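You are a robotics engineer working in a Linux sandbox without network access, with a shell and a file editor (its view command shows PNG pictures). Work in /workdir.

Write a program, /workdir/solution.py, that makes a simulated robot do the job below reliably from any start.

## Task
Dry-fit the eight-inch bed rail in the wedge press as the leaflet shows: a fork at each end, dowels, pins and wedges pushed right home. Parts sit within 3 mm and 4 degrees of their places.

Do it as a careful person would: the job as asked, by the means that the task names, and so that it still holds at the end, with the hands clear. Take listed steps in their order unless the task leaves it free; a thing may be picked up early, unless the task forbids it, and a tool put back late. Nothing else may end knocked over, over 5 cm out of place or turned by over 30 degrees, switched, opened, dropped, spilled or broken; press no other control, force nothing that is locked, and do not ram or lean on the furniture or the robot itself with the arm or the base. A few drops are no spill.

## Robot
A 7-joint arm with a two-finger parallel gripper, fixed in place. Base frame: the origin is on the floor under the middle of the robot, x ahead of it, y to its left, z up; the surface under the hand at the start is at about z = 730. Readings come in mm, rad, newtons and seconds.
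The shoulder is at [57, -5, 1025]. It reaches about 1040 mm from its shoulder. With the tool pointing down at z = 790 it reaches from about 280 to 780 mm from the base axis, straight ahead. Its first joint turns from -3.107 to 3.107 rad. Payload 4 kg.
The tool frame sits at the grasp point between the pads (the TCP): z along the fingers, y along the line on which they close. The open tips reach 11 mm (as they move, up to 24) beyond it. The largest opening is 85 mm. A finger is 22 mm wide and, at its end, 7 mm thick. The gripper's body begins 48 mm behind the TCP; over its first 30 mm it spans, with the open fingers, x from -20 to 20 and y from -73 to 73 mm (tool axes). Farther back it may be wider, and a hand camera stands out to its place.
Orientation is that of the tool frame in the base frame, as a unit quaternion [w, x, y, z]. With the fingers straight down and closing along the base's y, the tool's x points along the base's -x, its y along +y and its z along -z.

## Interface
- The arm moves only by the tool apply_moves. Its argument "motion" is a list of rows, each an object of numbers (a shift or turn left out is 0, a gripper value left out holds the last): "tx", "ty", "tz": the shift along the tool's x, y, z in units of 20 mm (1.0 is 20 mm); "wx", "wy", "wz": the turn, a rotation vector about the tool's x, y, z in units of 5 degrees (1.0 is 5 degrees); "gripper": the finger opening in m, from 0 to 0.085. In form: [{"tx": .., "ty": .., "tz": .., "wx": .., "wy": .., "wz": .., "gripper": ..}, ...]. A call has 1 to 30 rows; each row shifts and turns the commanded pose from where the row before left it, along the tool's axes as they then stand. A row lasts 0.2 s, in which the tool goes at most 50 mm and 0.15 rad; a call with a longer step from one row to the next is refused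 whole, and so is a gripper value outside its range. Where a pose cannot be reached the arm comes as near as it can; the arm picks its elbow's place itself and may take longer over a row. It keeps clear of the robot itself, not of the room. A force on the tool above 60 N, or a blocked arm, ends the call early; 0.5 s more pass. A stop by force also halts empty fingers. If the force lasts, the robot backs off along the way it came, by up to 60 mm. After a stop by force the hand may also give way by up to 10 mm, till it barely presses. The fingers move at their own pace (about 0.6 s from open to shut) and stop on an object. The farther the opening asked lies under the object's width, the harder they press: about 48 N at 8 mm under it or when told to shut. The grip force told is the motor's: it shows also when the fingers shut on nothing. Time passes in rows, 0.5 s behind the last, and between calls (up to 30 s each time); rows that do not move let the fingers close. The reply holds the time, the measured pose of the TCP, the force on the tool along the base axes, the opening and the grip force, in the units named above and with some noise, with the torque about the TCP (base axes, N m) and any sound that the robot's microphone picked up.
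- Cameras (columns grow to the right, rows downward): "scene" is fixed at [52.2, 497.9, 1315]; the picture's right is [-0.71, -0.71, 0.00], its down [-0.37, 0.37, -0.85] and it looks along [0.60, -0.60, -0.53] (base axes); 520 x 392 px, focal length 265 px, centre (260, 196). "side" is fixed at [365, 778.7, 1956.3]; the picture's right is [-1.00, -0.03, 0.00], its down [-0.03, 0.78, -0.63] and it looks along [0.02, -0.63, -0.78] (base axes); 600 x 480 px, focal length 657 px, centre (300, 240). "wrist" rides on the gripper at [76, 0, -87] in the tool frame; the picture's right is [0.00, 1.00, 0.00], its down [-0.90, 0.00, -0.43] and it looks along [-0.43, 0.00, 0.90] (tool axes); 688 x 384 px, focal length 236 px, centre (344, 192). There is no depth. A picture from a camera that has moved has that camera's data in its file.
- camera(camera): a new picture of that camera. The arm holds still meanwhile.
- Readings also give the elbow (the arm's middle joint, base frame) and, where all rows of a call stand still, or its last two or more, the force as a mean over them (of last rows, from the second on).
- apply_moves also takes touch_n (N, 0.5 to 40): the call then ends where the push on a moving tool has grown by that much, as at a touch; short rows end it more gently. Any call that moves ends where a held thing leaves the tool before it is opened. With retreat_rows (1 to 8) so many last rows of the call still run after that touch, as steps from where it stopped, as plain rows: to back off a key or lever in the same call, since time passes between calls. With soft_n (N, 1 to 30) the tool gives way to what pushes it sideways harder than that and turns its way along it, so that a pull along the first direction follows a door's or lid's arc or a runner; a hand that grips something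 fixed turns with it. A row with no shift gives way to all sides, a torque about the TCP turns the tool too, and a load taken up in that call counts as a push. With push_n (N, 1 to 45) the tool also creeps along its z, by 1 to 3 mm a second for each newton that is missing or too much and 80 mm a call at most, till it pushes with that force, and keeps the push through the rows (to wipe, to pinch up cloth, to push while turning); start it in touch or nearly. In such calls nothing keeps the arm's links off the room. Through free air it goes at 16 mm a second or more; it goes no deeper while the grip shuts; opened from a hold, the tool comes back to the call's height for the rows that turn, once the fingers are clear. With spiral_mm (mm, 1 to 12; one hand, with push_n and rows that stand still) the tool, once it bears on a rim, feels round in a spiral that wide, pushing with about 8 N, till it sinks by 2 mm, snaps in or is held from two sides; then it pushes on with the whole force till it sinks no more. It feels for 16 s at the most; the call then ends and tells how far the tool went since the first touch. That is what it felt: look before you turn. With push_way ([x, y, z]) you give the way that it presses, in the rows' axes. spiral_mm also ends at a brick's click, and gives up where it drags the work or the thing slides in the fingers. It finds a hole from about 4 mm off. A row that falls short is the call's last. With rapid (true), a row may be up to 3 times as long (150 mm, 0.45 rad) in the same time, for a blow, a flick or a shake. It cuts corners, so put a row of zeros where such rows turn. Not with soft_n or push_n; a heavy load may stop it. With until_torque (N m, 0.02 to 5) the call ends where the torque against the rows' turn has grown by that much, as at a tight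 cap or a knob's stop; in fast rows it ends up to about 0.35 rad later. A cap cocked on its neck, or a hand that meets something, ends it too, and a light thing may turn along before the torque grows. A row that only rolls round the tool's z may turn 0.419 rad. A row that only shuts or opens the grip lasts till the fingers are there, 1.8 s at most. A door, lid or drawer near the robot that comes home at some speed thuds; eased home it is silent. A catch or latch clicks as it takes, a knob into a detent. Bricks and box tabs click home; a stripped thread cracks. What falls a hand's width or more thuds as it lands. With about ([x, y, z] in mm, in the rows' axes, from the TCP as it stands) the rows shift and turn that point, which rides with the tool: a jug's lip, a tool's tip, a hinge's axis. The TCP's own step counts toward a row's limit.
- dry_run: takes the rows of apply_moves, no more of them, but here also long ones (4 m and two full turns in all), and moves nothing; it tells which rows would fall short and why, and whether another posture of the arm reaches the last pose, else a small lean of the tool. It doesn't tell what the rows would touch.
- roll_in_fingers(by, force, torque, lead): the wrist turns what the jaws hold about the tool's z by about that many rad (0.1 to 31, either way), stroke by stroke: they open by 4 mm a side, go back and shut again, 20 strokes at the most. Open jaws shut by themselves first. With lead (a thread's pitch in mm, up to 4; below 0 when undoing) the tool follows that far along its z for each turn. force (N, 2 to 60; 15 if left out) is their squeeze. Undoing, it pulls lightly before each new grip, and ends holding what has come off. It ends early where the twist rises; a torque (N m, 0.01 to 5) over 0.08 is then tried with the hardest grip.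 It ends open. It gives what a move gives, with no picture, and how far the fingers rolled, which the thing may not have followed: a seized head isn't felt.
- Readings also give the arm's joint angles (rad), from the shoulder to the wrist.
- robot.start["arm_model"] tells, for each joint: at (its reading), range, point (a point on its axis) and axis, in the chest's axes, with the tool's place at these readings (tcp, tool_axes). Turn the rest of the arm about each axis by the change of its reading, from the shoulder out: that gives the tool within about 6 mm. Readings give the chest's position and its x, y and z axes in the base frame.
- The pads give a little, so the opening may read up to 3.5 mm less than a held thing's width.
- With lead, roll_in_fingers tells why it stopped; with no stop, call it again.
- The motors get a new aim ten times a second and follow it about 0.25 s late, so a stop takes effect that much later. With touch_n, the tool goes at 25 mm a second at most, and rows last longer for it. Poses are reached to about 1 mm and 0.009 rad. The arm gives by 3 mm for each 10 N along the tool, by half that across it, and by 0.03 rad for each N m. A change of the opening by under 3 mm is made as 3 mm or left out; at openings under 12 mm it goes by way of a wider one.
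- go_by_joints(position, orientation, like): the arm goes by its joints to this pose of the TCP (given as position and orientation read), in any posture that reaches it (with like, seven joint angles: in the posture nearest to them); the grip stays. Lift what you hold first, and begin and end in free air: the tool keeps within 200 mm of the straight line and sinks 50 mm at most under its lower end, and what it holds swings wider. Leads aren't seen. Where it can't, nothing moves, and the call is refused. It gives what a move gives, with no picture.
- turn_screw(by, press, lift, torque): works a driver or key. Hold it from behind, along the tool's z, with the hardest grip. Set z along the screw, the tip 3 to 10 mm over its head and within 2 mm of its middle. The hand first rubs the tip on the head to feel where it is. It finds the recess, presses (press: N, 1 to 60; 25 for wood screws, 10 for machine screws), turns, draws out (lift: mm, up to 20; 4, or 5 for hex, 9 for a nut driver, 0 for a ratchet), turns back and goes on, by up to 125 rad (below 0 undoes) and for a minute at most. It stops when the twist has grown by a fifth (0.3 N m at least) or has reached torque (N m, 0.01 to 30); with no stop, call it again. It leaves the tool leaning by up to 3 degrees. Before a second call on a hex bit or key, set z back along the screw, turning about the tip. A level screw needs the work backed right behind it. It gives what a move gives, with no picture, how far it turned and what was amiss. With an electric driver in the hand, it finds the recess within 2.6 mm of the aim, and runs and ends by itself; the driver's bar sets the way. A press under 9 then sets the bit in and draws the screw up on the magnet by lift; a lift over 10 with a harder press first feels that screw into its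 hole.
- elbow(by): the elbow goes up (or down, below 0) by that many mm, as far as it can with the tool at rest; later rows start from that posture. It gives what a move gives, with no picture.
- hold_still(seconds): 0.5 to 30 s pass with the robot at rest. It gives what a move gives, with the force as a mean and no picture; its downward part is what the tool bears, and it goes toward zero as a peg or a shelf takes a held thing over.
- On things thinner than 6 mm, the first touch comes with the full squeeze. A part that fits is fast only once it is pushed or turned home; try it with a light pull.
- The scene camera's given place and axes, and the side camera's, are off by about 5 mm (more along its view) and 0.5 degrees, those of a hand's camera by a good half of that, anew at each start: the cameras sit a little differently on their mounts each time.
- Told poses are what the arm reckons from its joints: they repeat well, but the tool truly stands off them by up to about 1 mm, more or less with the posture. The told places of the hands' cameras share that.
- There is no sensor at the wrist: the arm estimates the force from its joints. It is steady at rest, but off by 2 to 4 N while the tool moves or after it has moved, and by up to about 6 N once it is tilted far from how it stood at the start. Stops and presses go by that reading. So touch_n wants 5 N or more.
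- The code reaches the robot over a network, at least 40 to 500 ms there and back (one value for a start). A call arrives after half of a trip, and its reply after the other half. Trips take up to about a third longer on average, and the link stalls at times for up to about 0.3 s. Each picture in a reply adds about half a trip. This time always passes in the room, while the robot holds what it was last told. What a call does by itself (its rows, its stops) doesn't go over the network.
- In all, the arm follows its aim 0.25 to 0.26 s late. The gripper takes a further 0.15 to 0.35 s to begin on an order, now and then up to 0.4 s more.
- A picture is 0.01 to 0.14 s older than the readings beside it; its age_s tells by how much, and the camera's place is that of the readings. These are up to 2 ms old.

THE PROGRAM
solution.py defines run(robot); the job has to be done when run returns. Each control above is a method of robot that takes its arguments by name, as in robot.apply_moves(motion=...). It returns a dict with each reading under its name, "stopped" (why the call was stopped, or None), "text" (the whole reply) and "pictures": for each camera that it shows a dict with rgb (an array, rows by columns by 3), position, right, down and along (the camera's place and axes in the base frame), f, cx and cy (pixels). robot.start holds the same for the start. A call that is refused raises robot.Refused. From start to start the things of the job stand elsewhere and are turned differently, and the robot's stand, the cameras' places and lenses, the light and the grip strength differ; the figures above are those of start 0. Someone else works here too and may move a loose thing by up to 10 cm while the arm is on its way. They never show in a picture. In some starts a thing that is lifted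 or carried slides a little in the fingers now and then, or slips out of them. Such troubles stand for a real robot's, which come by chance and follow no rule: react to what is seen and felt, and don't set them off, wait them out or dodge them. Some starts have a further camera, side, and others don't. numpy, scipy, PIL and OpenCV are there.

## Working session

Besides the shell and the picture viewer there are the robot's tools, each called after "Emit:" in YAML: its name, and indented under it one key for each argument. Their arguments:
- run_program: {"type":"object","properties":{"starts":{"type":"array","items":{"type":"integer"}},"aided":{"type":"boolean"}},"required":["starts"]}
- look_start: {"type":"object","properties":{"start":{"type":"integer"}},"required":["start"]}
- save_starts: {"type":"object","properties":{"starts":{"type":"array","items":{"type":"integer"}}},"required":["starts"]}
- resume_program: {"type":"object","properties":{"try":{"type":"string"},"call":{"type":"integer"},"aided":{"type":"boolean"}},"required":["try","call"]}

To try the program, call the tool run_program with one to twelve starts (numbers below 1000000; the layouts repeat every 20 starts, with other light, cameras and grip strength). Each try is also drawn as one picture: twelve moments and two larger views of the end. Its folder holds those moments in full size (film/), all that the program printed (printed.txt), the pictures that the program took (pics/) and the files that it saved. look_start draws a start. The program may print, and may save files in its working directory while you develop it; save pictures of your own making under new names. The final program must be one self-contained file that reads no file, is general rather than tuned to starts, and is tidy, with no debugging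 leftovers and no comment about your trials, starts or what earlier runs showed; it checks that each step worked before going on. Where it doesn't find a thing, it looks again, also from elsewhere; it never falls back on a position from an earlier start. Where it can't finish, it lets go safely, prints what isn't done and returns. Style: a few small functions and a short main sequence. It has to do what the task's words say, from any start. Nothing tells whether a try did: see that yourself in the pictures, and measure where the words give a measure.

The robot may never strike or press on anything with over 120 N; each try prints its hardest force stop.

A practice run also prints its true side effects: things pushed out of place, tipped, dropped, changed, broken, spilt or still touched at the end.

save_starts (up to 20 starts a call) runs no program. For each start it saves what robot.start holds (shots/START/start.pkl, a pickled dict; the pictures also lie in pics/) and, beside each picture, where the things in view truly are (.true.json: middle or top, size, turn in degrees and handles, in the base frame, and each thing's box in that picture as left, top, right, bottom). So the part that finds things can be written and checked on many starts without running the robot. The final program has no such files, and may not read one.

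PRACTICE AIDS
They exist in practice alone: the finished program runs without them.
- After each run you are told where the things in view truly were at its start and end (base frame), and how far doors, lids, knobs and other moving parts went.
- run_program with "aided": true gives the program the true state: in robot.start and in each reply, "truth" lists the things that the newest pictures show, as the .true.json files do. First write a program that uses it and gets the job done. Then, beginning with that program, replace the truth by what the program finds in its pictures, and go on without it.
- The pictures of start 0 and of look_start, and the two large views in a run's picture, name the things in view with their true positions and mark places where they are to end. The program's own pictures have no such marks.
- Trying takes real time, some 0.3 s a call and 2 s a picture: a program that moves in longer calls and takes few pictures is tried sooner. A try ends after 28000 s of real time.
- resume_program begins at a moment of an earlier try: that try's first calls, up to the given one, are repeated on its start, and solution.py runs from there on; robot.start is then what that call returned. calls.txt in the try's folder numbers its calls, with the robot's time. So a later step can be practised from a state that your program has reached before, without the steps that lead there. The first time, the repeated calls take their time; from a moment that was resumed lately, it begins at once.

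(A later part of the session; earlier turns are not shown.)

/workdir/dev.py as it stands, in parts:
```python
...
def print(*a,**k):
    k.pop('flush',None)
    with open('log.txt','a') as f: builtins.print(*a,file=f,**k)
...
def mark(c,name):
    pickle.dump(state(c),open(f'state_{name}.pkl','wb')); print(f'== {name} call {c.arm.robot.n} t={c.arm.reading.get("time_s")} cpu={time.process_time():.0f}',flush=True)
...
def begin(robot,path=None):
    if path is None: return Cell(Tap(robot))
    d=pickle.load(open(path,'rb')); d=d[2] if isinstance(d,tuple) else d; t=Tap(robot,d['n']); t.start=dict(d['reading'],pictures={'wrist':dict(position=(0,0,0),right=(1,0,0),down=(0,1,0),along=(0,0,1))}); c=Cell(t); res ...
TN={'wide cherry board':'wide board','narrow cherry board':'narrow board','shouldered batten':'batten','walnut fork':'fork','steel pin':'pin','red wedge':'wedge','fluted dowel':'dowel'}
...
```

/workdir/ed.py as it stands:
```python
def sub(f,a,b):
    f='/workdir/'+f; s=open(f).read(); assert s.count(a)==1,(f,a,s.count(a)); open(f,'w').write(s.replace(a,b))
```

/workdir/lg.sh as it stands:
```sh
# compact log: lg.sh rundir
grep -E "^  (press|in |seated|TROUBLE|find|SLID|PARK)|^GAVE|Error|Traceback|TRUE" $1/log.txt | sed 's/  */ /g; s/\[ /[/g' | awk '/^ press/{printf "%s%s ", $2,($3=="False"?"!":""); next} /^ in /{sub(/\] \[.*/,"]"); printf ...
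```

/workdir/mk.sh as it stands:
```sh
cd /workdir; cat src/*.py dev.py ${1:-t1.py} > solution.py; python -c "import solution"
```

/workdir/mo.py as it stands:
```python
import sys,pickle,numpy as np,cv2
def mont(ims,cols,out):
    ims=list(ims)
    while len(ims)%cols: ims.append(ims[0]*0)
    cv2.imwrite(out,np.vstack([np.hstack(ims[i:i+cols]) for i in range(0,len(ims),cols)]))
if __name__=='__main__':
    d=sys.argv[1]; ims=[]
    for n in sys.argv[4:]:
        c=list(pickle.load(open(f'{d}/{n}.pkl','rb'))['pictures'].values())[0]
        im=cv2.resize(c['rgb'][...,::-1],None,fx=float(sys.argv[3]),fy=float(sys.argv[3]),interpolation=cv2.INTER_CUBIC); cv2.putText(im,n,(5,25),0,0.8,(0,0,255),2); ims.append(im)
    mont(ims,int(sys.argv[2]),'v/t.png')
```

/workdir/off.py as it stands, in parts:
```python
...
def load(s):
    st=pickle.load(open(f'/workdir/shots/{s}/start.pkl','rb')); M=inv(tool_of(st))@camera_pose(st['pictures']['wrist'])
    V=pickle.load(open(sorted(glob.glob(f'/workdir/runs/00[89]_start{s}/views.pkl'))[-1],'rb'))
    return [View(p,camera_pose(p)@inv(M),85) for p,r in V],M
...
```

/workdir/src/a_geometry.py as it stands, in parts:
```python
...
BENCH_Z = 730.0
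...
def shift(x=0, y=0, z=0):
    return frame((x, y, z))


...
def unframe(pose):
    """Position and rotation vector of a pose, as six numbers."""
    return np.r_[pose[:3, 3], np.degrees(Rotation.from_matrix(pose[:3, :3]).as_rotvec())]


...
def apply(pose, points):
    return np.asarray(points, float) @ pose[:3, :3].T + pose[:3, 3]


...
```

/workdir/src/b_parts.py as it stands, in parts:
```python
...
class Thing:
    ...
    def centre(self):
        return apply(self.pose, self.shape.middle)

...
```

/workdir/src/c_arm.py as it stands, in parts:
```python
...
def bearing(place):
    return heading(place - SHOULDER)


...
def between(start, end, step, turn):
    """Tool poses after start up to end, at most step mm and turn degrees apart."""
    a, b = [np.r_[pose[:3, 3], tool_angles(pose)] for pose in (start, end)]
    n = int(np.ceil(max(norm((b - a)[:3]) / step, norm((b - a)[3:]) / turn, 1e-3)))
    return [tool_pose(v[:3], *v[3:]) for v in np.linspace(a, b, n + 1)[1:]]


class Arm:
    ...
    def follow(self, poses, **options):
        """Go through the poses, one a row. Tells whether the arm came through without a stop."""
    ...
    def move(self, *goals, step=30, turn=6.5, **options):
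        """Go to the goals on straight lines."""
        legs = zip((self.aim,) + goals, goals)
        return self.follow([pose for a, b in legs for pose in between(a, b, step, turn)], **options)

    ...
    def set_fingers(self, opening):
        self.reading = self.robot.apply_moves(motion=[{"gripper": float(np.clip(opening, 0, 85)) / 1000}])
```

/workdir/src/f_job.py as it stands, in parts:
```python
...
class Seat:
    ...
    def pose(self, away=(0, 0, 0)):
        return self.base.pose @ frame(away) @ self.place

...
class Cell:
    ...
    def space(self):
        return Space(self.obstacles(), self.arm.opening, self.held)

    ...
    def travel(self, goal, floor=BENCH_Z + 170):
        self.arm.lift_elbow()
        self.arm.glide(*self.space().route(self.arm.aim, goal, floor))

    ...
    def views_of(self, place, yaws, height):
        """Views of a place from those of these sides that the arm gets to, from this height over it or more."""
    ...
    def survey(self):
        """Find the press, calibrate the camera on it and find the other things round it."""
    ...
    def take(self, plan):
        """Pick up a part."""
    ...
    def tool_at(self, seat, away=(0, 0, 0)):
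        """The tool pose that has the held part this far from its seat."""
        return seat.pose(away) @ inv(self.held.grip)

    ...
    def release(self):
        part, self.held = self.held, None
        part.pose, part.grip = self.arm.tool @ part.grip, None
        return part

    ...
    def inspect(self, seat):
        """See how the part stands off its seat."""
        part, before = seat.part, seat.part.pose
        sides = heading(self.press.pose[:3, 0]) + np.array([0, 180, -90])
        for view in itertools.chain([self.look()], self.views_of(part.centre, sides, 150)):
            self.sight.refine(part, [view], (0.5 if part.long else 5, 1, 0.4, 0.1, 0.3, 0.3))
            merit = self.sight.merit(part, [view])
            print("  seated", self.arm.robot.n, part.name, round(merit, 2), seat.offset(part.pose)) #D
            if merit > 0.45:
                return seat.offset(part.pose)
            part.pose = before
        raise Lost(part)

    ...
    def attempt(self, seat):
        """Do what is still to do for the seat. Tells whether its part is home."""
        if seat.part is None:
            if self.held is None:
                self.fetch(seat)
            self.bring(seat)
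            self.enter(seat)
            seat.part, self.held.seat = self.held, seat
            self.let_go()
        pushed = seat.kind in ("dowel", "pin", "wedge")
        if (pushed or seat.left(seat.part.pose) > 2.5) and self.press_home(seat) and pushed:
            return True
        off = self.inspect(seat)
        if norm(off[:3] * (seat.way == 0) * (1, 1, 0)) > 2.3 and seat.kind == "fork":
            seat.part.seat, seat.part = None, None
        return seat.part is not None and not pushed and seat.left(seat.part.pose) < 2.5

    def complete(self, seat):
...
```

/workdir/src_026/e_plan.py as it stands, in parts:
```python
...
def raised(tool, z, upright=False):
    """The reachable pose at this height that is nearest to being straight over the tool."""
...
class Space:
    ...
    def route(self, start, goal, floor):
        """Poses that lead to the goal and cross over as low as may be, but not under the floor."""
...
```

View /workdir/v/t.png

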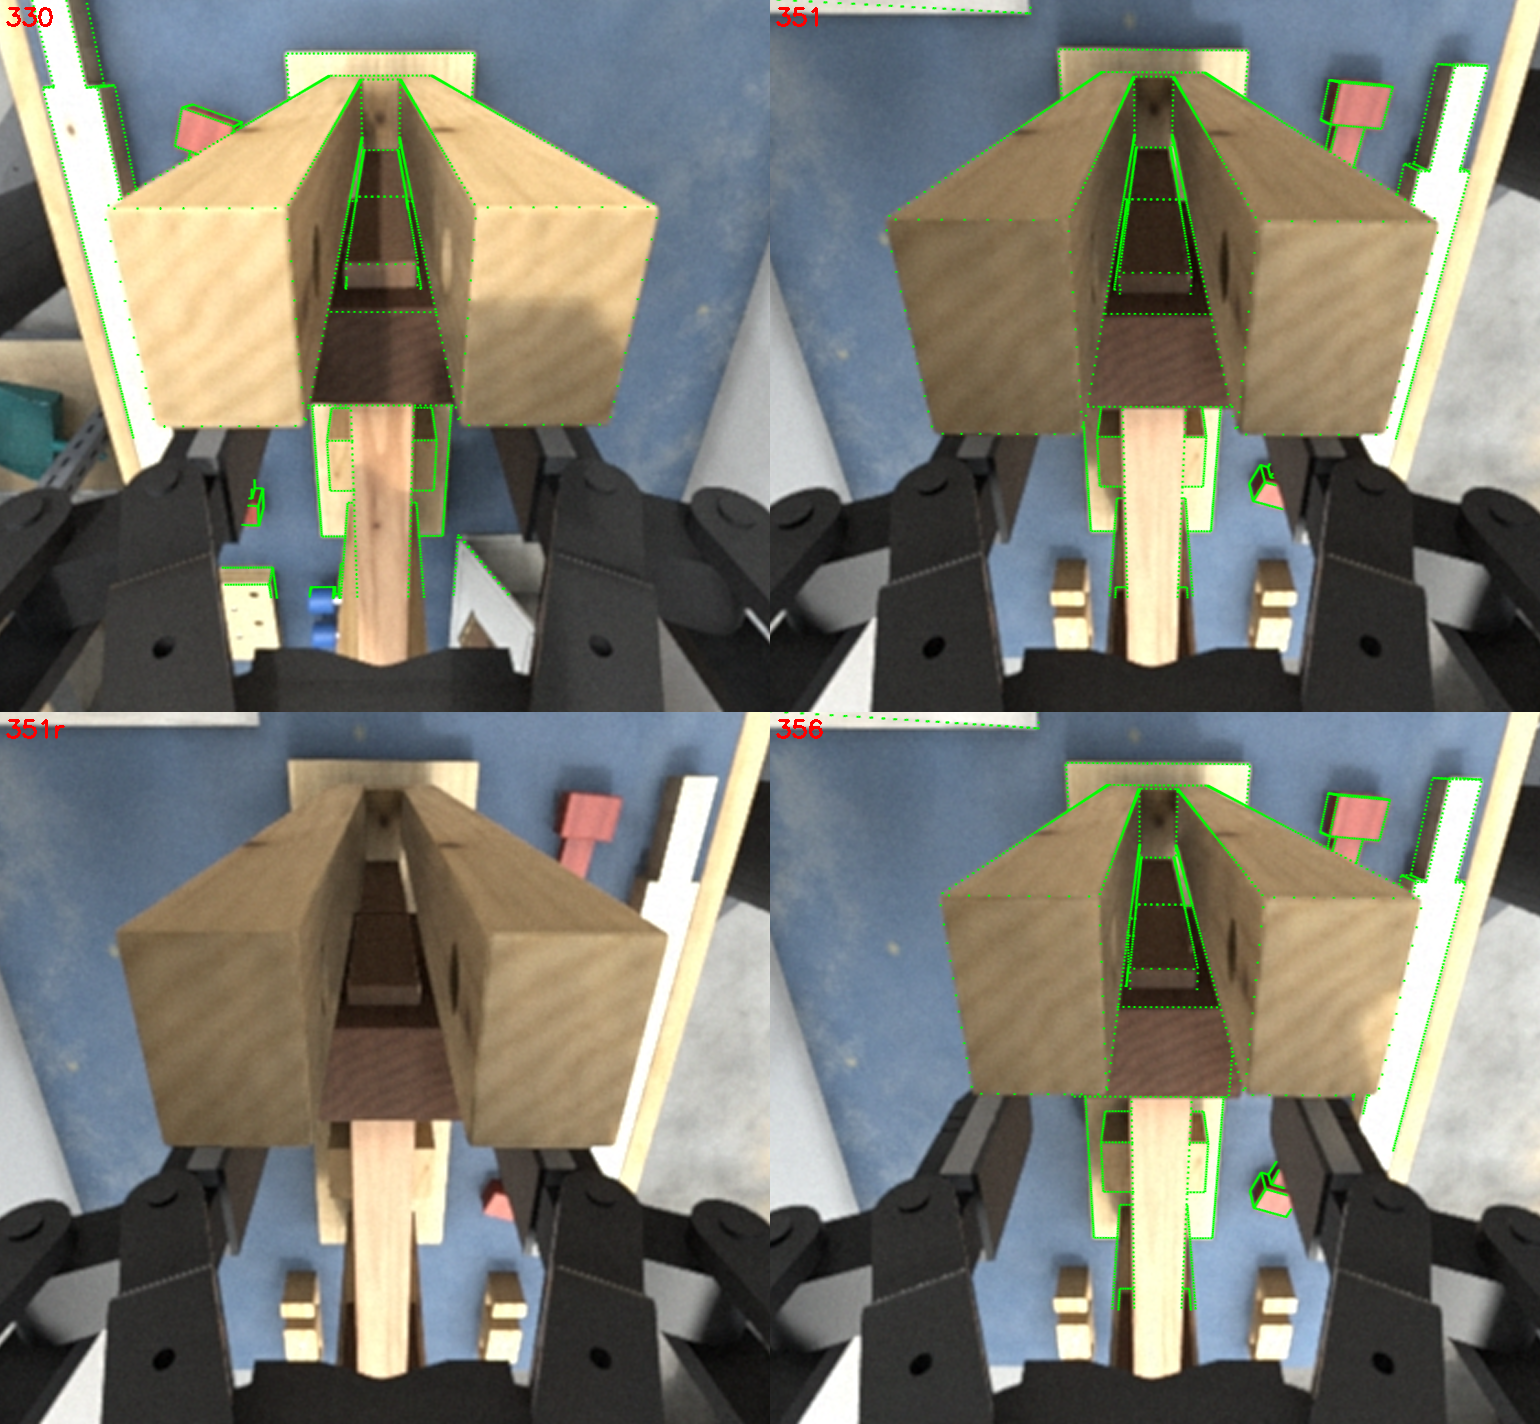

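```bash
cd /workdir; cat ed.py; cat > e1.py <<'E'
from ed import sub
sub('src/f_job.py','(0.5 if part.long else 5, 1, 0.4, 0.1, 0.3, 0.3))','(0.5 if part.long else 5, 0.05, 0.4, 0.1, 0.3, 0.1))')
sub('src/f_job.py','if norm(off[:3] * (seat.way == 0) * (1, 1, 0)) > 2.3 and seat.kind == "fork":','if seat.kind == "fork" and abs(off[0]) > 2.3:')
E
python e1.py; for r in runs/027*; do echo $r; sh lg.sh $r 200 | grep -v "^[0-9-]" | head -30; done; python - <<'E'
import pickle
p,t,d=pickle.load(open('/workdir/runs/027_start102/look_0351.pkl','rb'))
for x in d['truth'][:5] if isinstance(d['truth'],list) else d['truth']['things'][:5]: print(x)
E
```

```text
def sub(f,a,b):
    f='/workdir/'+f; s=open(f).read(); assert s.count(a)==1,(f,a,s.count(a)); open(f,'w').write(s.replace(a,b))
runs/027_start100
 in wide board (0, 0) [0.3 -0.64 0.14 0.01 -0.12 -0.04]  seated 48 wide board 1.07 [0.38 0.02 0.37 0. -0.08 -0. ]
 in dowel (0, 0) [-0.24 -0.83 7.57 -0.28 0.28 -0.03] 6.3/3 5.9/5 5.2/11 4.2/14 -0.8/11 -0.8/16 -0.9/21  in dowel (0, 0) [0.13 -0.22 6.78 -0.31 -0.07 0.1 ] 5.9/2 5.6/8 4.5/12 0.4/9 -1.3/11 -1.5/17  in 
 in narrow board (0, 0) [0.19 0.26 -1.1 -0.08 0.03 0.16]  seated 291 narrow board 1.06 [0.08 0.48 -0.92 -0.08 0.05 0.07]
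 SLID 304 fork 26.1
 in fork (0, 0) [-0.54 0.49 -3.11 -0.01 0.11 -0.07]  TRUE off 314 fork [1.46 3.59 2.74] -90.0 0 [861.0, 965.0]
 seated 314 fork 0.84 [1.5 0.49 -2.84 0. 0.22 -0.06]
 in fork (0, 0) [0.18 -0.44 -1.03 -0.08 0.09 0.09]  seated 335 fork 0.84 [0.4 0.65 -2. -0.07 0.15 0.11]
 SLID 349 batten 3.0
 in batten (0, 0) [0.26 0.01 -1.09 -0.07 0.11 0.11]  seated 357 batten 1.06 [0.32 0.49 -0.64 -0.07 0.09 0.02]
 in pin (0, 0) [-0.22 0.92 -0.71 0.39 0.07 0.37] 0.7/3 0.6/9  in pin (0, 0) [-0.82 0.5 -0.66 0.47 0.2 -0.34] -0.2/3 -0.3/7 -0.4/13  in wedge (0, 0) [17.47 0.56 0.94 -0.08 -0.06 -0.27] 3.6/-1 1.4/0 -0.
runs/027_start102
 in wide board (0, 0) [-9.45 -0.24 21.49 -0.13 0.17 0.05]  SLID 46 wide board 23.0
 in wide board (0.9, 0) [-7.95 -0.31 23.34 0.03 -0.11 -0.19]  SLID 51 wide board 20.8
 in wide board (-0.9, 0) [0.07 -1.33 36.5 -0.25 -0.35 -0.32]  in wide board (0, 1.2) [-1.02 -0.02 34.99 -0.12 -0.14 -0.02]  SLID 57 wide board 3.9
 in wide board (0, -1.2) [-0.57 0.18 0.41 0.14 0.13 0.08]  seated 63 wide board 1.05 [0.02 0.06 0.03 0.02 0.2 -0.03]
 in dowel (0, 0) [-0.49 -0.16 7.11 0.18 0.06 -0.22] 6.2/3 6.0/7 5.7/11 5.6/14 4.7/17 4.2/21 -1.0/18 -1.0/23  in dowel (0, 0) [-0.95 -0.07 8.52 -0. 0.37 0.09] 7.4/3 7.1/7 6.7/10 6.2/13 5.9/17 5.4/21 -0
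 in fork (0, 0) [0.33 -0.67 -0.7 -0.03 -0.05 0.18]  seated 330 fork 0.81 [0.51 0.59 -2.14 -0.03 0.07 -0.3 ]
 in fork (0, 0) [-0.4 -0.47 -0.54 -0.08 -0.02 0.11]  seated 351 fork 0.91 [0.2 -2.62 -1.77 -0.04 0.2 0.17]
 TRUE off 356 fork [-3.45 1.19 2.03] -135.0 0 [861.0, 965.0]
 in fork (0, 0) [-0.46 -0.8 -1.5 -0.13 0.24 -0.18]  seated 371 fork 0.9 [0.69 -2.93 -2.54 0.05 -0.14 0.01]
 TRUE off 374 fork [-3.52 0.17 2.75] -135.0 0 [861.0, 965.0]
 TRUE off 376 fork [-3.54 0.94 2.77] -135.0 0 [861.0, 965.0]
 TRUE off 379 fork [-2.19 -2.17 2.73] -135.0 1 [861.0, 966.0]
 in fork (0, 0) [-0.35 -0.13 -1.54 -0.07 -0.06 0.1 ]  seated 391 fork 0.94 [0.2 -2.79 -2.62 -0.06 -0.14 0.15]
 TRUE off 394 fork [-3. -0.67 2.83] -135.0 0 [861.0, 965.0]
 TRUE off 396 fork [-3.07 0.6 2.86] -135.0 0 [861.0, 965.0]
 in fork (0, 0) [-0.02 -0.53 -1.82 -0. -0.08 -0.18]  TRUE off 411 fork [-2.51 -2.09 3.03] -134.0 0 [861.0, 965.0]
 seated 411 fork 0.92 [0.24 -2.68 -2.66 -0.01 -0.13 0.33]
 TRUE off 414 fork [-4. -0.74 2.87] -134.0 0 [861.0, 965.0]
 TRUE off 416 fork [-2.51 -1.3 2.85] -134.0 0 [861.0, 965.0]
 in fork (0, 0) [0.71 -1.02 -1.92 -0. -0.06 0.19]  seated 431 fork 0.93 [-0.16 -2.68 -1.83 -0. -0.06 0.16]
 in fork (0, 0) [-0.46 -0.49 -1.08 -0.07 0.13 -0.16]  TRUE off 451 fork [-0.38 -2.59 3.09] -135.0 0 [861.0, 965.0]
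 seated 451 fork 0.9 [0.19 3.24 -2.74 -0.07 0.14 -0.22]
GAVE UP 451 the fork is not fitted
runs/027_start108
 in wide board (0, 0) [0.8 -0.71 0.22 -0.13 -0.07 -0.07]  seated 49 wide board 1.1 [0.68 -0.6 0.31 -0.13 -0.11 0.04]
 in dowel (0, 0) [-0.11 -0.3 7.17 -0.03 0.31 0.15] 7.7/3 7.4/5 7.3/10 6.4/14 5.4/18 0.7/12 0.4/15 0.3/20  in dowel (0, 0) [0.1 0.02 7.27 0.15 -0.18 -0.05] 7.5/3 7.1/7 6.9/10 5.8/13 5.5/17 4.5/21 -0.9/
 in fork (0, 0) [-0.53 -0.16 -0.86 0.04 0.08 0.06]  seated 318 fork 0.92 [-0.76 -0.23 -1.13 0.11 0.1 0.08]
 in fork (0, 0) [-0.14 -0.62 -1.06 -0.04 0.18 -0.18]  seated 339 fork 1.02 [-0.43 -0.18 -2.02 -0.03 0.09 -0.05]
 in batten (0, 0) [0.19 -0.29 -0.75 -0.13 0.19 0.08]  seated 361 batten 1.01 [0.21 -0.52 -1.88 0.03 0.12 0.07]
 in pin (0, 0) [-0.02 0.74 -0.3 -0.22 0.02 -0.03] 0.1/5 0.1/11  in pin (0, 0) [-0.41 0.83 -0.27 0.23 -0.22 -0.35] 0.5/3 0.4/11  in wedge (0, 0) [17.45 0.9 1.09 0.04 -0.05 -0.2 ] 3.7/-0 1.2/1 0.1/4 -0.
runs/027_start117
 in wide board (0, 0) [-0.6 -0.23 0.63 -0.04 0.2 -0.15]  seated 47 wide board 1.06 [-0.22 -0.15 0.6 -0.08 -0.07 -0.06]
 in dowel (0, 0) [-0.08 -0. 7.4 -0.07 -0.16 0.07] 6.3/1 5.9/6 5.7/7 5.5/10 4.8/13 4.4/16 3.7/20 -1.0/16 -1.0/19  in dowel (0, 0) [0.23 -0.46 7.1 -0.11 -0.5 -0.01] 6.4/0 6.0/5 5.8/9 5.4/10 4.7/14 4.3/1
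 in fork (0, 0) [0.71 -0.28 -0.84 -0.08 -0.08 0.08]  seated 305 fork 0.79 [1. -0.39 -0.84 -0.08 -0.13 -0.02]
 in fork (0, 0) [0.38 -0.64 -0.15 -0.34 -0.13 -0.05]  seated 326 fork 0.95 [0.48 -0.02 -1.6 0.02 -0.01 0.16]
 in batten (0, 0) [0.09 -0.49 -0.94 -0.06 0.19 0.08]  seated 348 batten 1.03 [-0.13 -0.4 -1.3 -0.06 0.24 0.11]
 in pin (0, 0) [0.16 1.21 -0.51 0.17 0.1 0.1 ] 0.8/4 0.7/9  in pin (0, 0) [-0.52 0.71 -0.05 0.23 -0.31 -0.01] 0.4/4 0.3/9  in wedge (0, 0) [17.27 0.52 1. 0.09 -0.18 0.23] 3.7/-1 1.4/-1 -0.3/2 -0.2/6 -
 TRUE off 444 wedge [8.75 -5.11 -0.11] 64.0 0 [730.0, 750.0]
 in wedge (0, 0) [0.13 -0.97 -0.81 -0.06 0.19 -0.1 ]  TROUBLE 455 the wedge is not where it was
 TRUE off 460 wedge [-130.53 67.63 -257.03] 63.0 0 [730.0, 750.0]
 find wedge 0.96 [141.58 146.93 -0.77 -0.01 0.01 18.17]
 in wedge (0, 0) [-18.73 0.1 2.22 -0.22 0.05 0.19] 4.3/0 0.7/-1 0.4/2 0.2/6 0.1/9 
{'name': 'wide cherry board', 'centre': [462.0, -340.0, 815.0], 'size': [300.0, 20.0, 133.0], 'yaw': 45.0, 'tilt': 0, 'foot_top_z': [748.0, 881.0]}
{'name': 'narrow cherry board', 'centre': [462.0, -340.0, 916.0], 'size': [300.0, 20.0, 70.0], 'yaw': 45.0, 'tilt': 0, 'foot_top_z': [881.0, 951.0]}
{'name': 'shouldered batten', 'centre': [349.0, -193.0, 741.0], 'size': [436.0, 32.0, 22.0], 'yaw': -135.0, 'tilt': 0, 'foot_top_z': [730.0, 752.0]}
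{'name': 'walnut fork', 'centre': [553.0, -249.0, 913.0], 'size': [30.0, 46.0, 104.0], 'yaw': 45.0, 'tilt': 0, 'foot_top_z': [861.0, 965.0]}
{'name': 'steel pin', 'centre': [249.0, -522.0, 755.0], 'size': [22.0, 96.0, 22.0], 'yaw': -135.0, 'tilt': 5, 'foot_top_z': [743.0, 767.0]}
```

```bash
cd /workdir; sed -n 12,54p runs/027_start102/log.txt; grep -n -A22 "== 8 call" runs/027_start100/log.txt
```

```text
== 0 call 22 t=37.8 cpu=31
sharp 0.8622106908703723
  hold wide board 1.2 [-44.97  -0.03   0.1 ] 34
   sees 26 wide board 0.89 [-0.02  0.14 -0.2  -0.01  0.    0.  ]
   sees 28 wide board 0.98 [ 0.02 -0.12 -0.11 -0.    0.    0.03]
  shut 19.6 49.5 [-1.   1.7  0.3]
   true held 34 wide board [0.26 0.82 0.59] tilt 0
   grip 34 wide board 0.1 [-0.01 -0.06  0.03  0.   -0.01  0.03] 19.6
   true held 37 wide board [-0.88  0.25 -0.02] tilt 0
   grip 37 wide board 0.1 [ 0.02 -0.02 -0.02  0.    0.01  0.02] 19.6
   true held 39 wide board [-0.74  0.27 -0.11] tilt 0
   grip 39 wide board 0.1 [ 0.01 -0.03  0.01  0.    0.   -0.02] 19.6
   true held 41 wide board [-0.66 -0.02 -0.19] tilt 0
   grip 41 wide board 0.0 [-0.    0.   -0.02 -0.    0.01 -0.  ] 19.6
  mouth [ 1.99  0.26  0.3   0.1  -0.36  0.3 ]
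   true held 43 wide board [-0.13  0.03  0.36] tilt 1
   grip 43 wide board 0.2 [-0.18 -0.01  0.05 -0.   -0.02 -0.01] 19.6
  in wide board (0, 0) [-9.45 -0.24 21.49 -0.13  0.17  0.05] [ 0.9  0.3 -3.5] stopped in row 2: th
   true held 46 wide board [ 4.09  0.55 -0.22] tilt 7
   grip 46 wide board 23.0 [-1.09 -0.04  0.16  0.   -7.25  0.01] 19.6
  SLID 46 wide board 23.0
  mouth [13.03 -0.06  0.23 -0.02 -7.22 -0.04]
   true held 48 wide board [ 0.11  0.02 -0.12] tilt 1
   grip 48 wide board 0.5 [-0.39  0.08  0.18 -0.   -0.03  0.02] 19.6
  in wide board (0.9, 0) [-7.95 -0.31 23.34  0.03 -0.11 -0.19] [ 0.4  0.3 -3.6] stopped in row 2: th
   true held 51 wide board [ 3.39 -0.08 -0.1 ] tilt 7
   grip 51 wide board 20.8 [-0.92  0.15  0.11  0.01 -6.57  0.1 ] 19.6
  SLID 51 wide board 20.8
  mouth [12.83  0.77  1.45 -0.14 -6.75 -0.14]
  in wide board (-0.9, 0) [ 0.07 -1.33 36.5  -0.25 -0.35 -0.32] [ 0.9 -1.  -1.5] stopped in row 11: t
   true held 54 wide board [-0.96  0.74  0.54] tilt 0
   grip 54 wide board 0.2 [-0.12 -0.08  0.01  0.    0.01 -0.05] 19.6
  mouth [ 0.74 -0.27 -0.19  0.27 -0.25 -0.1 ]
  in wide board (0, 1.2) [-1.02 -0.02 34.99 -0.12 -0.14 -0.02] [-0.4 -0.6 -1. ] stopped in row 11: t
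   true held 57 wide board [0.64 0.96 0.14] tilt 2
   grip 57 wide board 3.9 [-0.24  0.08  0.03 -0.   -1.25  0.04] 19.6
  SLID 57 wide board 3.9
  mouth [ 4.74  0.55 -1.22  0.05 -1.39  0.03]
   true held 59 wide board [-0.36  0.4  -0.35] tilt 0
   grip 59 wide board 0.1 [-0.03 -0.02 -0.03  0.    0.    0.  ] 19.6
  in wide board (0, -1.2) [-0.57  0.18  0.41  0.14  0.13  0.08] [0.9 1.3 2.7] None
  seated 63 wide board 1.05 [ 0.02  0.06  0.03  0.02  0.2  -0.03]
== 1 call 63 t=136.3 cpu=37
198:== 8 call 291 t=501.1 cpu=67
199-  hold fork 0.9 [-51.77  -0.2   -0.04] 60
200-  ELBOW 292 63.11663906430019 [0.326, 0.346, 0.663, 1.721, -0.229, 1.154, -1.171]
201-   -> 28.876764481823134 [0.103, 0.316, 0.353, 1.712, -0.117, 1.136, -1.288]
202-   sees 296 fork 0.99 [ 0.56 -0.91 -0.1   0.   -0.   -0.54]
203-   sees 298 fork 0.87 [-0.14 -0.06 -0.21  0.   -0.   -0.03]
204-  shut 46.0 58.4 [-0.9  2.2  2.9]
205-   true held 304 fork [ 4.56 -1.76 19.6 ] tilt 1
206-   grip 304 fork 26.1 [  0.18   0.87 -25.99   0.    -0.47   0.  ] 46.0
207-  SLID 304 fork 26.1
208-   true held 307 fork [ 3.36  1.43 -6.68] tilt 1
209-   grip 307 fork 0.2 [ 0.01  0.16 -0.07  0.   -0.    0.  ] 46.0
210-   true held 309 fork [ 2.96  1.56 -6.05] tilt 1
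211-   grip 309 fork 0.0 [ 0.    0.01 -0.01  0.   -0.   -0.  ] 46.0
212-  mouth [ 0.28 -0.11 -0.29  0.07  0.08 -0.12]
213-  in fork (0, 0) [-0.54  0.49 -3.11 -0.01  0.11 -0.07] [0.7 2.3 1.2] None
214-   TRUE off 314 fork [1.46 3.59 2.74] -90.0 0 [861.0, 965.0]
215-  seated 314 fork 0.84 [ 1.5   0.49 -2.84  0.    0.22 -0.06]
216-== 9 call 314 t=544.2 cpu=70
217-  hold fork 0.9 [-67.16  -0.16  -0.12] 60
218-   sees 318 fork 0.96 [-0.39  0.27 -0.03 -0.    0.    0.4 ]
219-   sees 320 fork 0.98 [ 0.15 -0.07 -0.02 -0.    0.   -0.01]
220-  shut 46.0 58.9 [-0.4  0.6  0.6]
```

```bash
cd /workdir; python sh.py 027_start100 2.2 2 170,60,520,384 301 304 309 314
```

```text
(no output)
```

View /workdir/v/t.png

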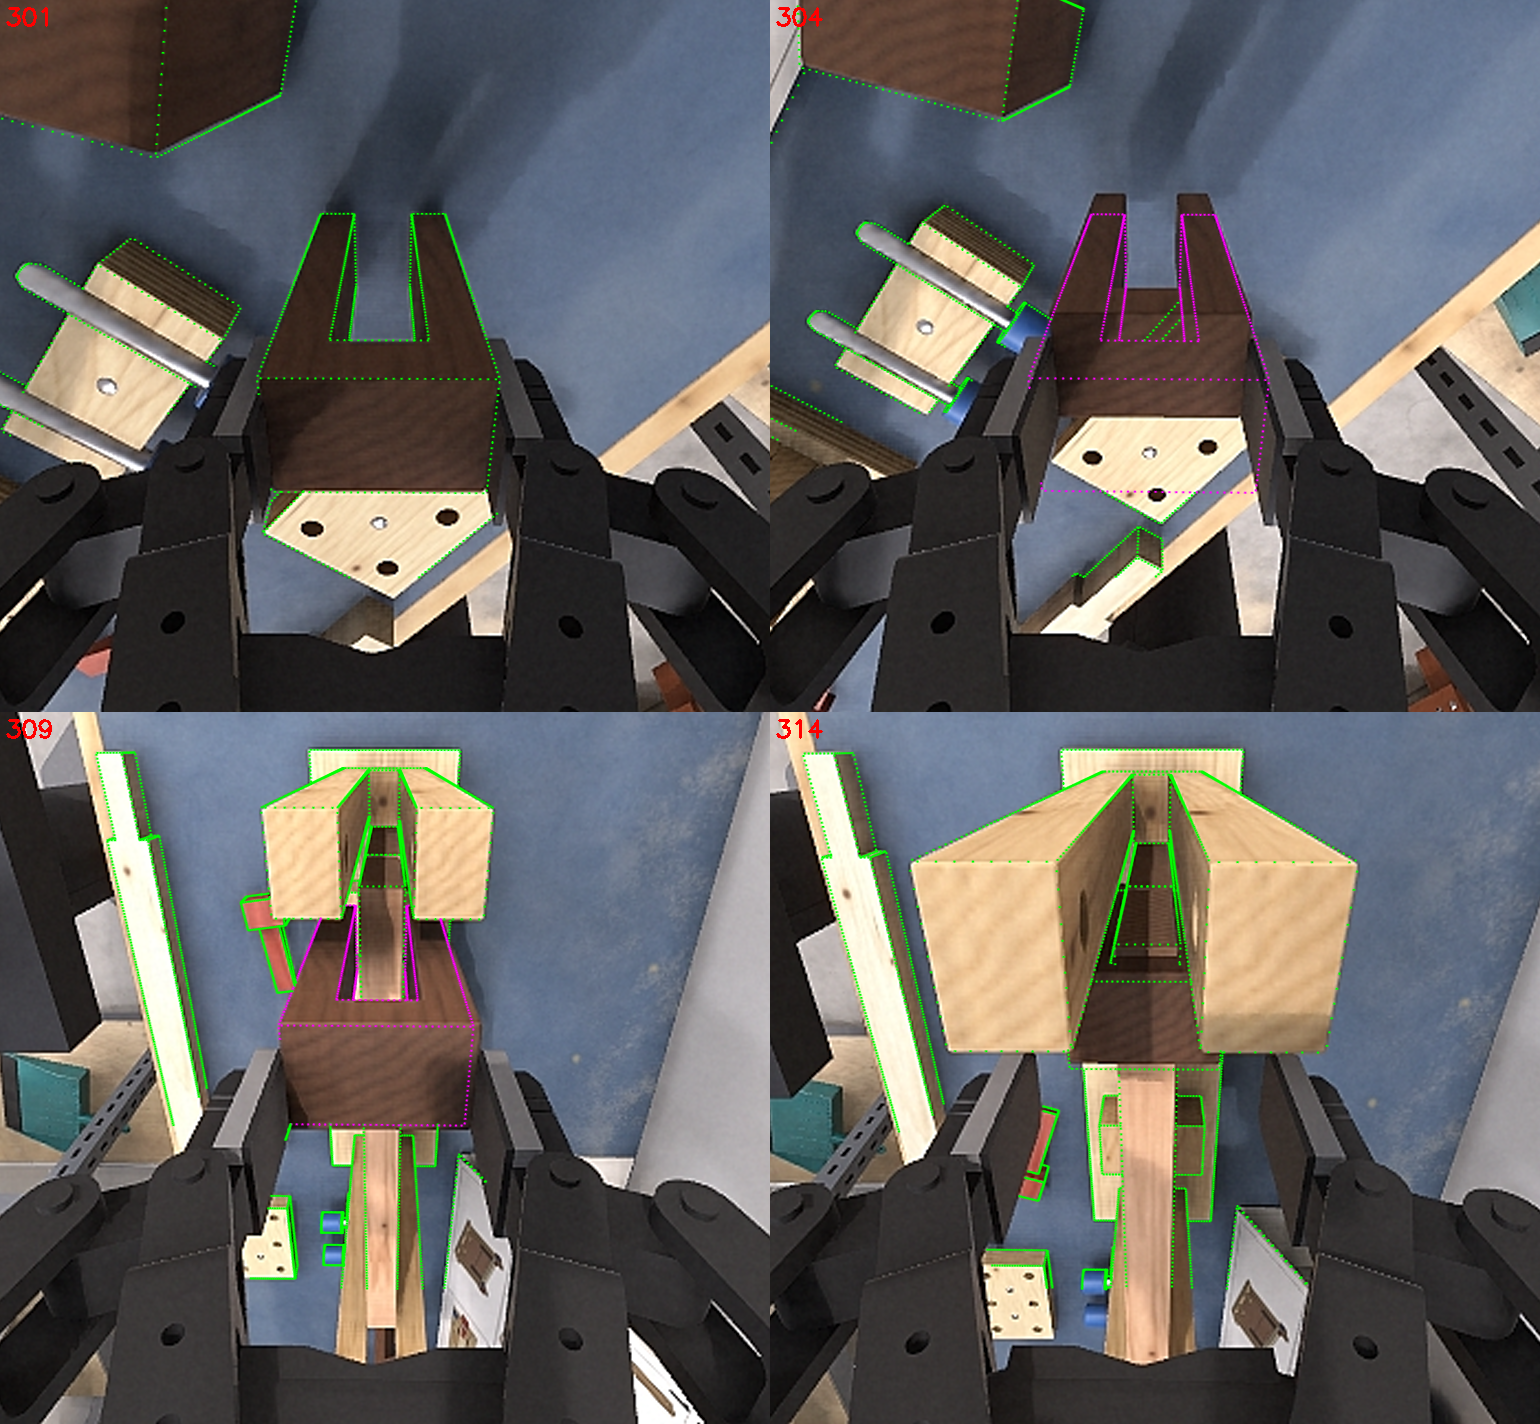

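```bash
cd /workdir; cat > t3.py <<'E'
def truth(c):
    tr=c.arm.robot.last.get('truth'); return tr['things'] if isinstance(tr,dict) else tr
def drop(c,seat,f,plan=None):
    """take the seat's part and open the fingers at the fraction f of its way"""
    arm=c.arm; c.take(plan or c.plan(seat)); part=c.held
    way=[arm.aim]+c.space().route(arm.aim,c.tool_at(seat,seat.lead[0]),BENCH_Z+170)
    ps=[p for a,b in zip(way,way[1:]) for p in between(a,b,30,6.5)]
    k=int(f*len(ps))
    if k: arm.follow(ps[:k])
    arm.set_fingers(part.hold.width+14); arm.reading=arm.robot.hold_still(seconds=2)
    c.release(); print('DROP',arm.robot.n,part.name,round(f,2),unframe(inv(c.press.pose)@part.pose)[:3]); return part
def run(robot):
    c=begin(robot); c.survey(); mark(c,0); arm=c.arm
    rng=np.random.default_rng(int(abs(c.press.pose[0,3])*100))
    for i in range(16):
        arm.move(arm.aim@shift(z=1.5*(1 if i<8 else -1))); print('scatter',unframe(inv(arm.aim)@arm.tool))
    for i in range(4):
        arm.move(arm.aim); print('still',unframe(inv(arm.aim)@arm.tool))
    for i in range(4):
        arm.move(arm.aim@shift(x=0.7)); print('side',unframe(inv(arm.aim)@arm.tool))
    c.complete(c.seats[0]); mark(c,1); known=[]
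    for s in [c.seats[i] for i in (1,2,3,4,5,6,8,9,11,12,13,14)]:
        try:
            plan=c.plan(s)
            if not plan: continue
            part=drop(c,s,rng.random(),plan); place=np.r_[part.centre[:2],BENCH_Z]; part.seat=s
            c.travel(raised(arm.aim,BENCH_Z+360,True)); arm.set_fingers(85); part.pose=None; n0=arm.robot.n; cand={}
            for v in c.views_of(place,bearing(place)+np.array([100,0,-100]),330):
                for t in truth(c):
                    if TN.get(t['name'])==part.name and all(norm(np.array(t['centre'])-p.centre)>8 for p in c.parts if p.pose is not None and p.name==part.name) and all(norm(np.array(t['centre'])-k)>4 for k in known): cand[tuple(t['centre'])]=t
            for t in cand.values():
                known.append(np.array(t['centre'])); print('LANDED',n0,arm.robot.n,part.name,apply(inv(c.press.pose),t['centre']),'dist',round(norm(known[-1][:2]-place[:2])),t['tilt'],np.array(t['foot_top_z'])-730)
                for v in c.views_of(known[-1],bearing(place)+np.array([60,-60]),150): pass
            if not cand: print('LANDED unseen',n0,part.name)
        except Trouble as t: print('TROUBLE',t)
E
sed -i 's/if not cand: print(.   TRUE lost.,t); continue/if not cand: continue/' dev.py; sh mk.sh t3.py
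```

```text
(no output)
```

Emit:
run_program:
  starts: [120,122,124,125]
  aided: true

```text
start 120: the program ran to its end; ended at 811 s after 341 calls; force stops 0; side effects: none; picture: runs/028_start120/film.png
truly, at the start (base frame, mm): wide cherry board middle [445.0, 296.0, 805.0], turned 0.0 degrees; narrow cherry board middle [445.0, 224.0, 773.0], turned 0.0 degrees; shouldered batten middle [268.0, -85.0, 741.0], turned -90.0 degrees; walnut fork middle [396.0, -468.0, 782.0], turned 128.0 degrees; steel pin middle [445.0, -343.0, 755.0], turned -90.0 degrees; red wedge middle [371.0, -20.0, 740.0], turned 98.0 degrees; walnut fork middle [484.0, -497.0, 782.0], turned -67.0 degrees; steel pin middle [445.0, -397.0, 755.0], turned -90.0 degrees; red wedge middle [361.0, -191.0, 740.0], turned -109.0 degrees; fluted dowel middle [298.0, -346.0, 756.0], turned -90.0 degrees; fluted dowel middle [298.0, -390.0, 756.0], turned -90.0 degrees; fluted dowel middle [298.0, -434.0, 756.0], turned -90.0 degrees; fluted dowel middle [342.0, -346.0, 756.0], turned -90.0 degrees; fluted dowel middle [342.0, -390.0, 756.0], turned -90.0 degrees; fluted dowel middle [342.0, -434.0, 756.0], turned -90.0 degrees
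truly, at the end (base frame, mm): wide cherry board middle [467.0, -65.0, 815.0], turned -90.0 degrees; narrow cherry board middle [445.0, 224.0, 773.0], turned 0.0 degrees; shouldered batten middle [268.0, -85.0, 741.0], turned -90.0 degrees; walnut fork middle [549.0, -419.0, 781.0], turned 176.0 degrees; steel pin middle [434.0, -341.0, 759.0], turned -64.0 degrees; red wedge middle [352.0, -24.0, 740.0], turned 123.0 degrees; walnut fork middle [343.0, -496.0, 745.0], turned 178.0 degrees; steel pin middle [492.0, -433.0, 739.0], turned -26.0 degrees; red wedge middle [388.0, -208.0, 753.0], turned 163.0 degrees; fluted dowel middle [375.0, -239.0, 735.0], turned 93.0 degrees; fluted dowel middle [-160.0, -165.0, 51.0], turned -111.0 degrees; fluted dowel middle [462.0, -126.0, 903.0], turned -90.0 degrees; fluted dowel middle [465.0, 44.0, 903.0], turned -59.0 degrees; fluted dowel middle [340.0, -388.0, 756.0], turned -106.0 degrees; fluted dowel middle [488.0, -335.0, 735.0], turned -141.0 degrees

start 122: the program ran to its end; ended at 770 s after 342 calls; force stops 0; side effects: rp fork0 on the floor; rp pin1 on the floor; rp fork0 was dropped, not set down; rp fork1 was dropped, not set down; rp pin0 was dropped, not set down; picture: runs/028_start122/film.png
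truly, at the start (base frame, mm): wide cherry board middle [701.0, -70.0, 805.0], turned -45.0 degrees; narrow cherry board middle [650.0, -121.0, 773.0], turned -45.0 degrees; shouldered batten middle [349.0, -193.0, 741.0], turned -135.0 degrees; walnut fork middle [106.0, -602.0, 782.0], turned -115.0 degrees; steel pin middle [249.0, -522.0, 755.0], turned -135.0 degrees; red wedge middle [463.0, -169.0, 740.0], turned 25.0 degrees; walnut fork middle [176.0, -664.0, 782.0], turned -133.0 degrees; steel pin middle [211.0, -560.0, 755.0], turned -135.0 degrees; red wedge middle [277.0, -351.0, 740.0], turned -140.0 degrees; fluted dowel middle [143.0, -420.0, 756.0], turned -135.0 degrees; fluted dowel middle [112.0, -451.0, 756.0], turned -135.0 degrees; fluted dowel middle [81.0, -482.0, 756.0], turned -135.0 degrees; fluted dowel middle [174.0, -451.0, 756.0], turned -135.0 degrees; fluted dowel middle [143.0, -482.0, 756.0], turned -135.0 degrees; fluted dowel middle [112.0, -513.0, 756.0], turned -135.0 degrees
truly, at the end (base frame, mm): wide cherry board middle [462.0, -340.0, 815.0], turned 45.0 degrees; narrow cherry board middle [650.0, -121.0, 773.0], turned -45.0 degrees; shouldered batten middle [349.0, -193.0, 741.0], turned -135.0 degrees; walnut fork middle [17.0, -405.0, 15.0], turned 49.0 degrees; steel pin middle [537.0, -153.0, 749.0], turned -131.0 degrees; red wedge middle [421.0, -215.0, 740.0], turned 21.0 degrees; walnut fork middle [316.0, -555.0, 753.0], turned 131.0 degrees; steel pin middle [-309.0, -498.0, 9.0], turned -78.0 degrees; red wedge middle [277.0, -351.0, 740.0], turned -140.0 degrees; fluted dowel middle [505.0, -505.0, 735.0], turned -108.0 degrees; fluted dowel middle [419.0, -382.0, 903.0], turned -79.0 degrees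; fluted dowel middle [470.0, -330.0, 903.0], turned -46.0 degrees; fluted dowel middle [272.0, -478.0, 735.0], turned 72.0 degrees; fluted dowel middle [361.0, -415.0, 770.0], turned -177.0 degrees; fluted dowel middle [360.0, -276.0, 735.0], turned 1.0 degrees

start 124: the program ran to its end; ended at 841 s after 369 calls; force stops 0; side effects: rp pin1 was dropped, not set down; rp fork1 was dropped, not set down; rp fork0 was dropped, not set down; picture: runs/028_start124/film.png
truly, at the start (base frame, mm): wide cherry board middle [595.0, -35.0, 805.0], turned -45.0 degrees; narrow cherry board middle [544.0, -85.0, 773.0], turned -45.0 degrees; shouldered batten middle [239.0, -193.0, 741.0], turned -132.0 degrees; walnut fork middle [-15.0, -549.0, 782.0], turned -111.0 degrees; steel pin middle [143.0, -487.0, 755.0], turned -135.0 degrees; red wedge middle [341.0, -177.0, 740.0], turned 45.0 degrees; walnut fork middle [36.0, -594.0, 782.0], turned -147.0 degrees; steel pin middle [105.0, -524.0, 755.0], turned -135.0 degrees; red wedge middle [261.0, -263.0, 740.0], turned -130.0 degrees; fluted dowel middle [37.0, -385.0, 756.0], turned -135.0 degrees; fluted dowel middle [6.0, -416.0, 756.0], turned -135.0 degrees; fluted dowel middle [-25.0, -447.0, 756.0], turned -135.0 degrees; fluted dowel middle [68.0, -416.0, 756.0], turned -135.0 degrees; fluted dowel middle [37.0, -447.0, 756.0], turned -135.0 degrees; fluted dowel middle [6.0, -478.0, 756.0], turned -135.0 degrees
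truly, at the end (base frame, mm): wide cherry board middle [355.0, -305.0, 815.0], turned -135.0 degrees; narrow cherry board middle [544.0, -85.0, 773.0], turned -45.0 degrees; shouldered batten middle [237.0, -192.0, 741.0], turned -133.0 degrees; walnut fork middle [426.0, -234.0, 843.0], turned 45.0 degrees; steel pin middle [51.0, -368.0, 750.0], turned -33.0 degrees; red wedge middle [414.0, -148.0, 754.0], turned 121.0 degrees; walnut fork middle [37.0, -585.0, 782.0], turned -147.0 degrees; steel pin middle [104.0, -371.0, 739.0], turned -117.0 degrees; red wedge middle [261.0, -263.0, 740.0], turned -130.0 degrees; fluted dowel middle [264.0, -678.0, 738.0], turned 45.0 degrees; fluted dowel middle [625.0, -424.0, 735.0], turned 145.0 degrees; fluted dowel middle [-25.0, -447.0, 756.0], turned -135.0 degrees; fluted dowel middle [202.0, -308.0, 735.0], turned 177.0 degrees; fluted dowel middle [36.0, -447.0, 756.0], turned -141.0 degrees; fluted dowel middle [6.0, -478.0, 756.0], turned -135.0 degrees

start 125: the program ran to its end; ended at 854 s after 365 calls; force stops 0; side effects: rp pin0 was dropped, not set down; rp fork1 was dropped, not set down; rp pin1 was dropped, not set down; picture: runs/028_start125/film.png
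truly, at the start (base frame, mm): wide cherry board middle [665.0, -35.0, 805.0], turned -45.0 degrees; narrow cherry board middle [614.0, -85.0, 773.0], turned -45.0 degrees; shouldered batten middle [260.0, -201.0, 741.0], turned 48.0 degrees; walnut fork middle [87.0, -546.0, 782.0], turned -117.0 degrees; steel pin middle [213.0, -487.0, 755.0], turned -135.0 degrees; red wedge middle [408.0, -157.0, 740.0], turned 38.0 degrees; walnut fork middle [160.0, -616.0, 782.0], turned -124.0 degrees; steel pin middle [176.0, -524.0, 755.0], turned -135.0 degrees; red wedge middle [325.0, -258.0, 740.0], turned -136.0 degrees; fluted dowel middle [108.0, -385.0, 756.0], turned -135.0 degrees; fluted dowel middle [76.0, -416.0, 756.0], turned -135.0 degrees; fluted dowel middle [45.0, -447.0, 756.0], turned -135.0 degrees; fluted dowel middle [139.0, -416.0, 756.0], turned -135.0 degrees; fluted dowel middle [108.0, -447.0, 756.0], turned -135.0 degrees; fluted dowel middle [76.0, -478.0, 756.0], turned -135.0 degrees
truly, at the end (base frame, mm): wide cherry board middle [426.0, -306.0, 815.0], turned 45.0 degrees; narrow cherry board middle [614.0, -85.0, 773.0], turned -45.0 degrees; shouldered batten middle [259.0, -200.0, 741.0], turned 47.0 degrees; walnut fork middle [86.0, -546.0, 782.0], turned -118.0 degrees; steel pin middle [202.0, -457.0, 757.0], turned -131.0 degrees; red wedge middle [448.0, -97.0, 740.0], turned 39.0 degrees; walnut fork middle [151.0, -557.0, 782.0], turned -124.0 degrees; steel pin middle [289.0, -334.0, 747.0], turned 46.0 degrees; red wedge middle [325.0, -254.0, 740.0], turned -139.0 degrees; fluted dowel middle [-628.0, -369.0, 105.0], turned 17.0 degrees; fluted dowel middle [76.0, -415.0, 756.0], turned -136.0 degrees; fluted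 dowel middle [416.0, -313.0, 903.0], turned 43.0 degrees; fluted dowel middle [139.0, -415.0, 756.0], turned -132.0 degrees; fluted dowel middle [254.0, -383.0, 735.0], turned 115.0 degrees; fluted dowel middle [399.0, -333.0, 903.0], turned -60.0 degrees
```

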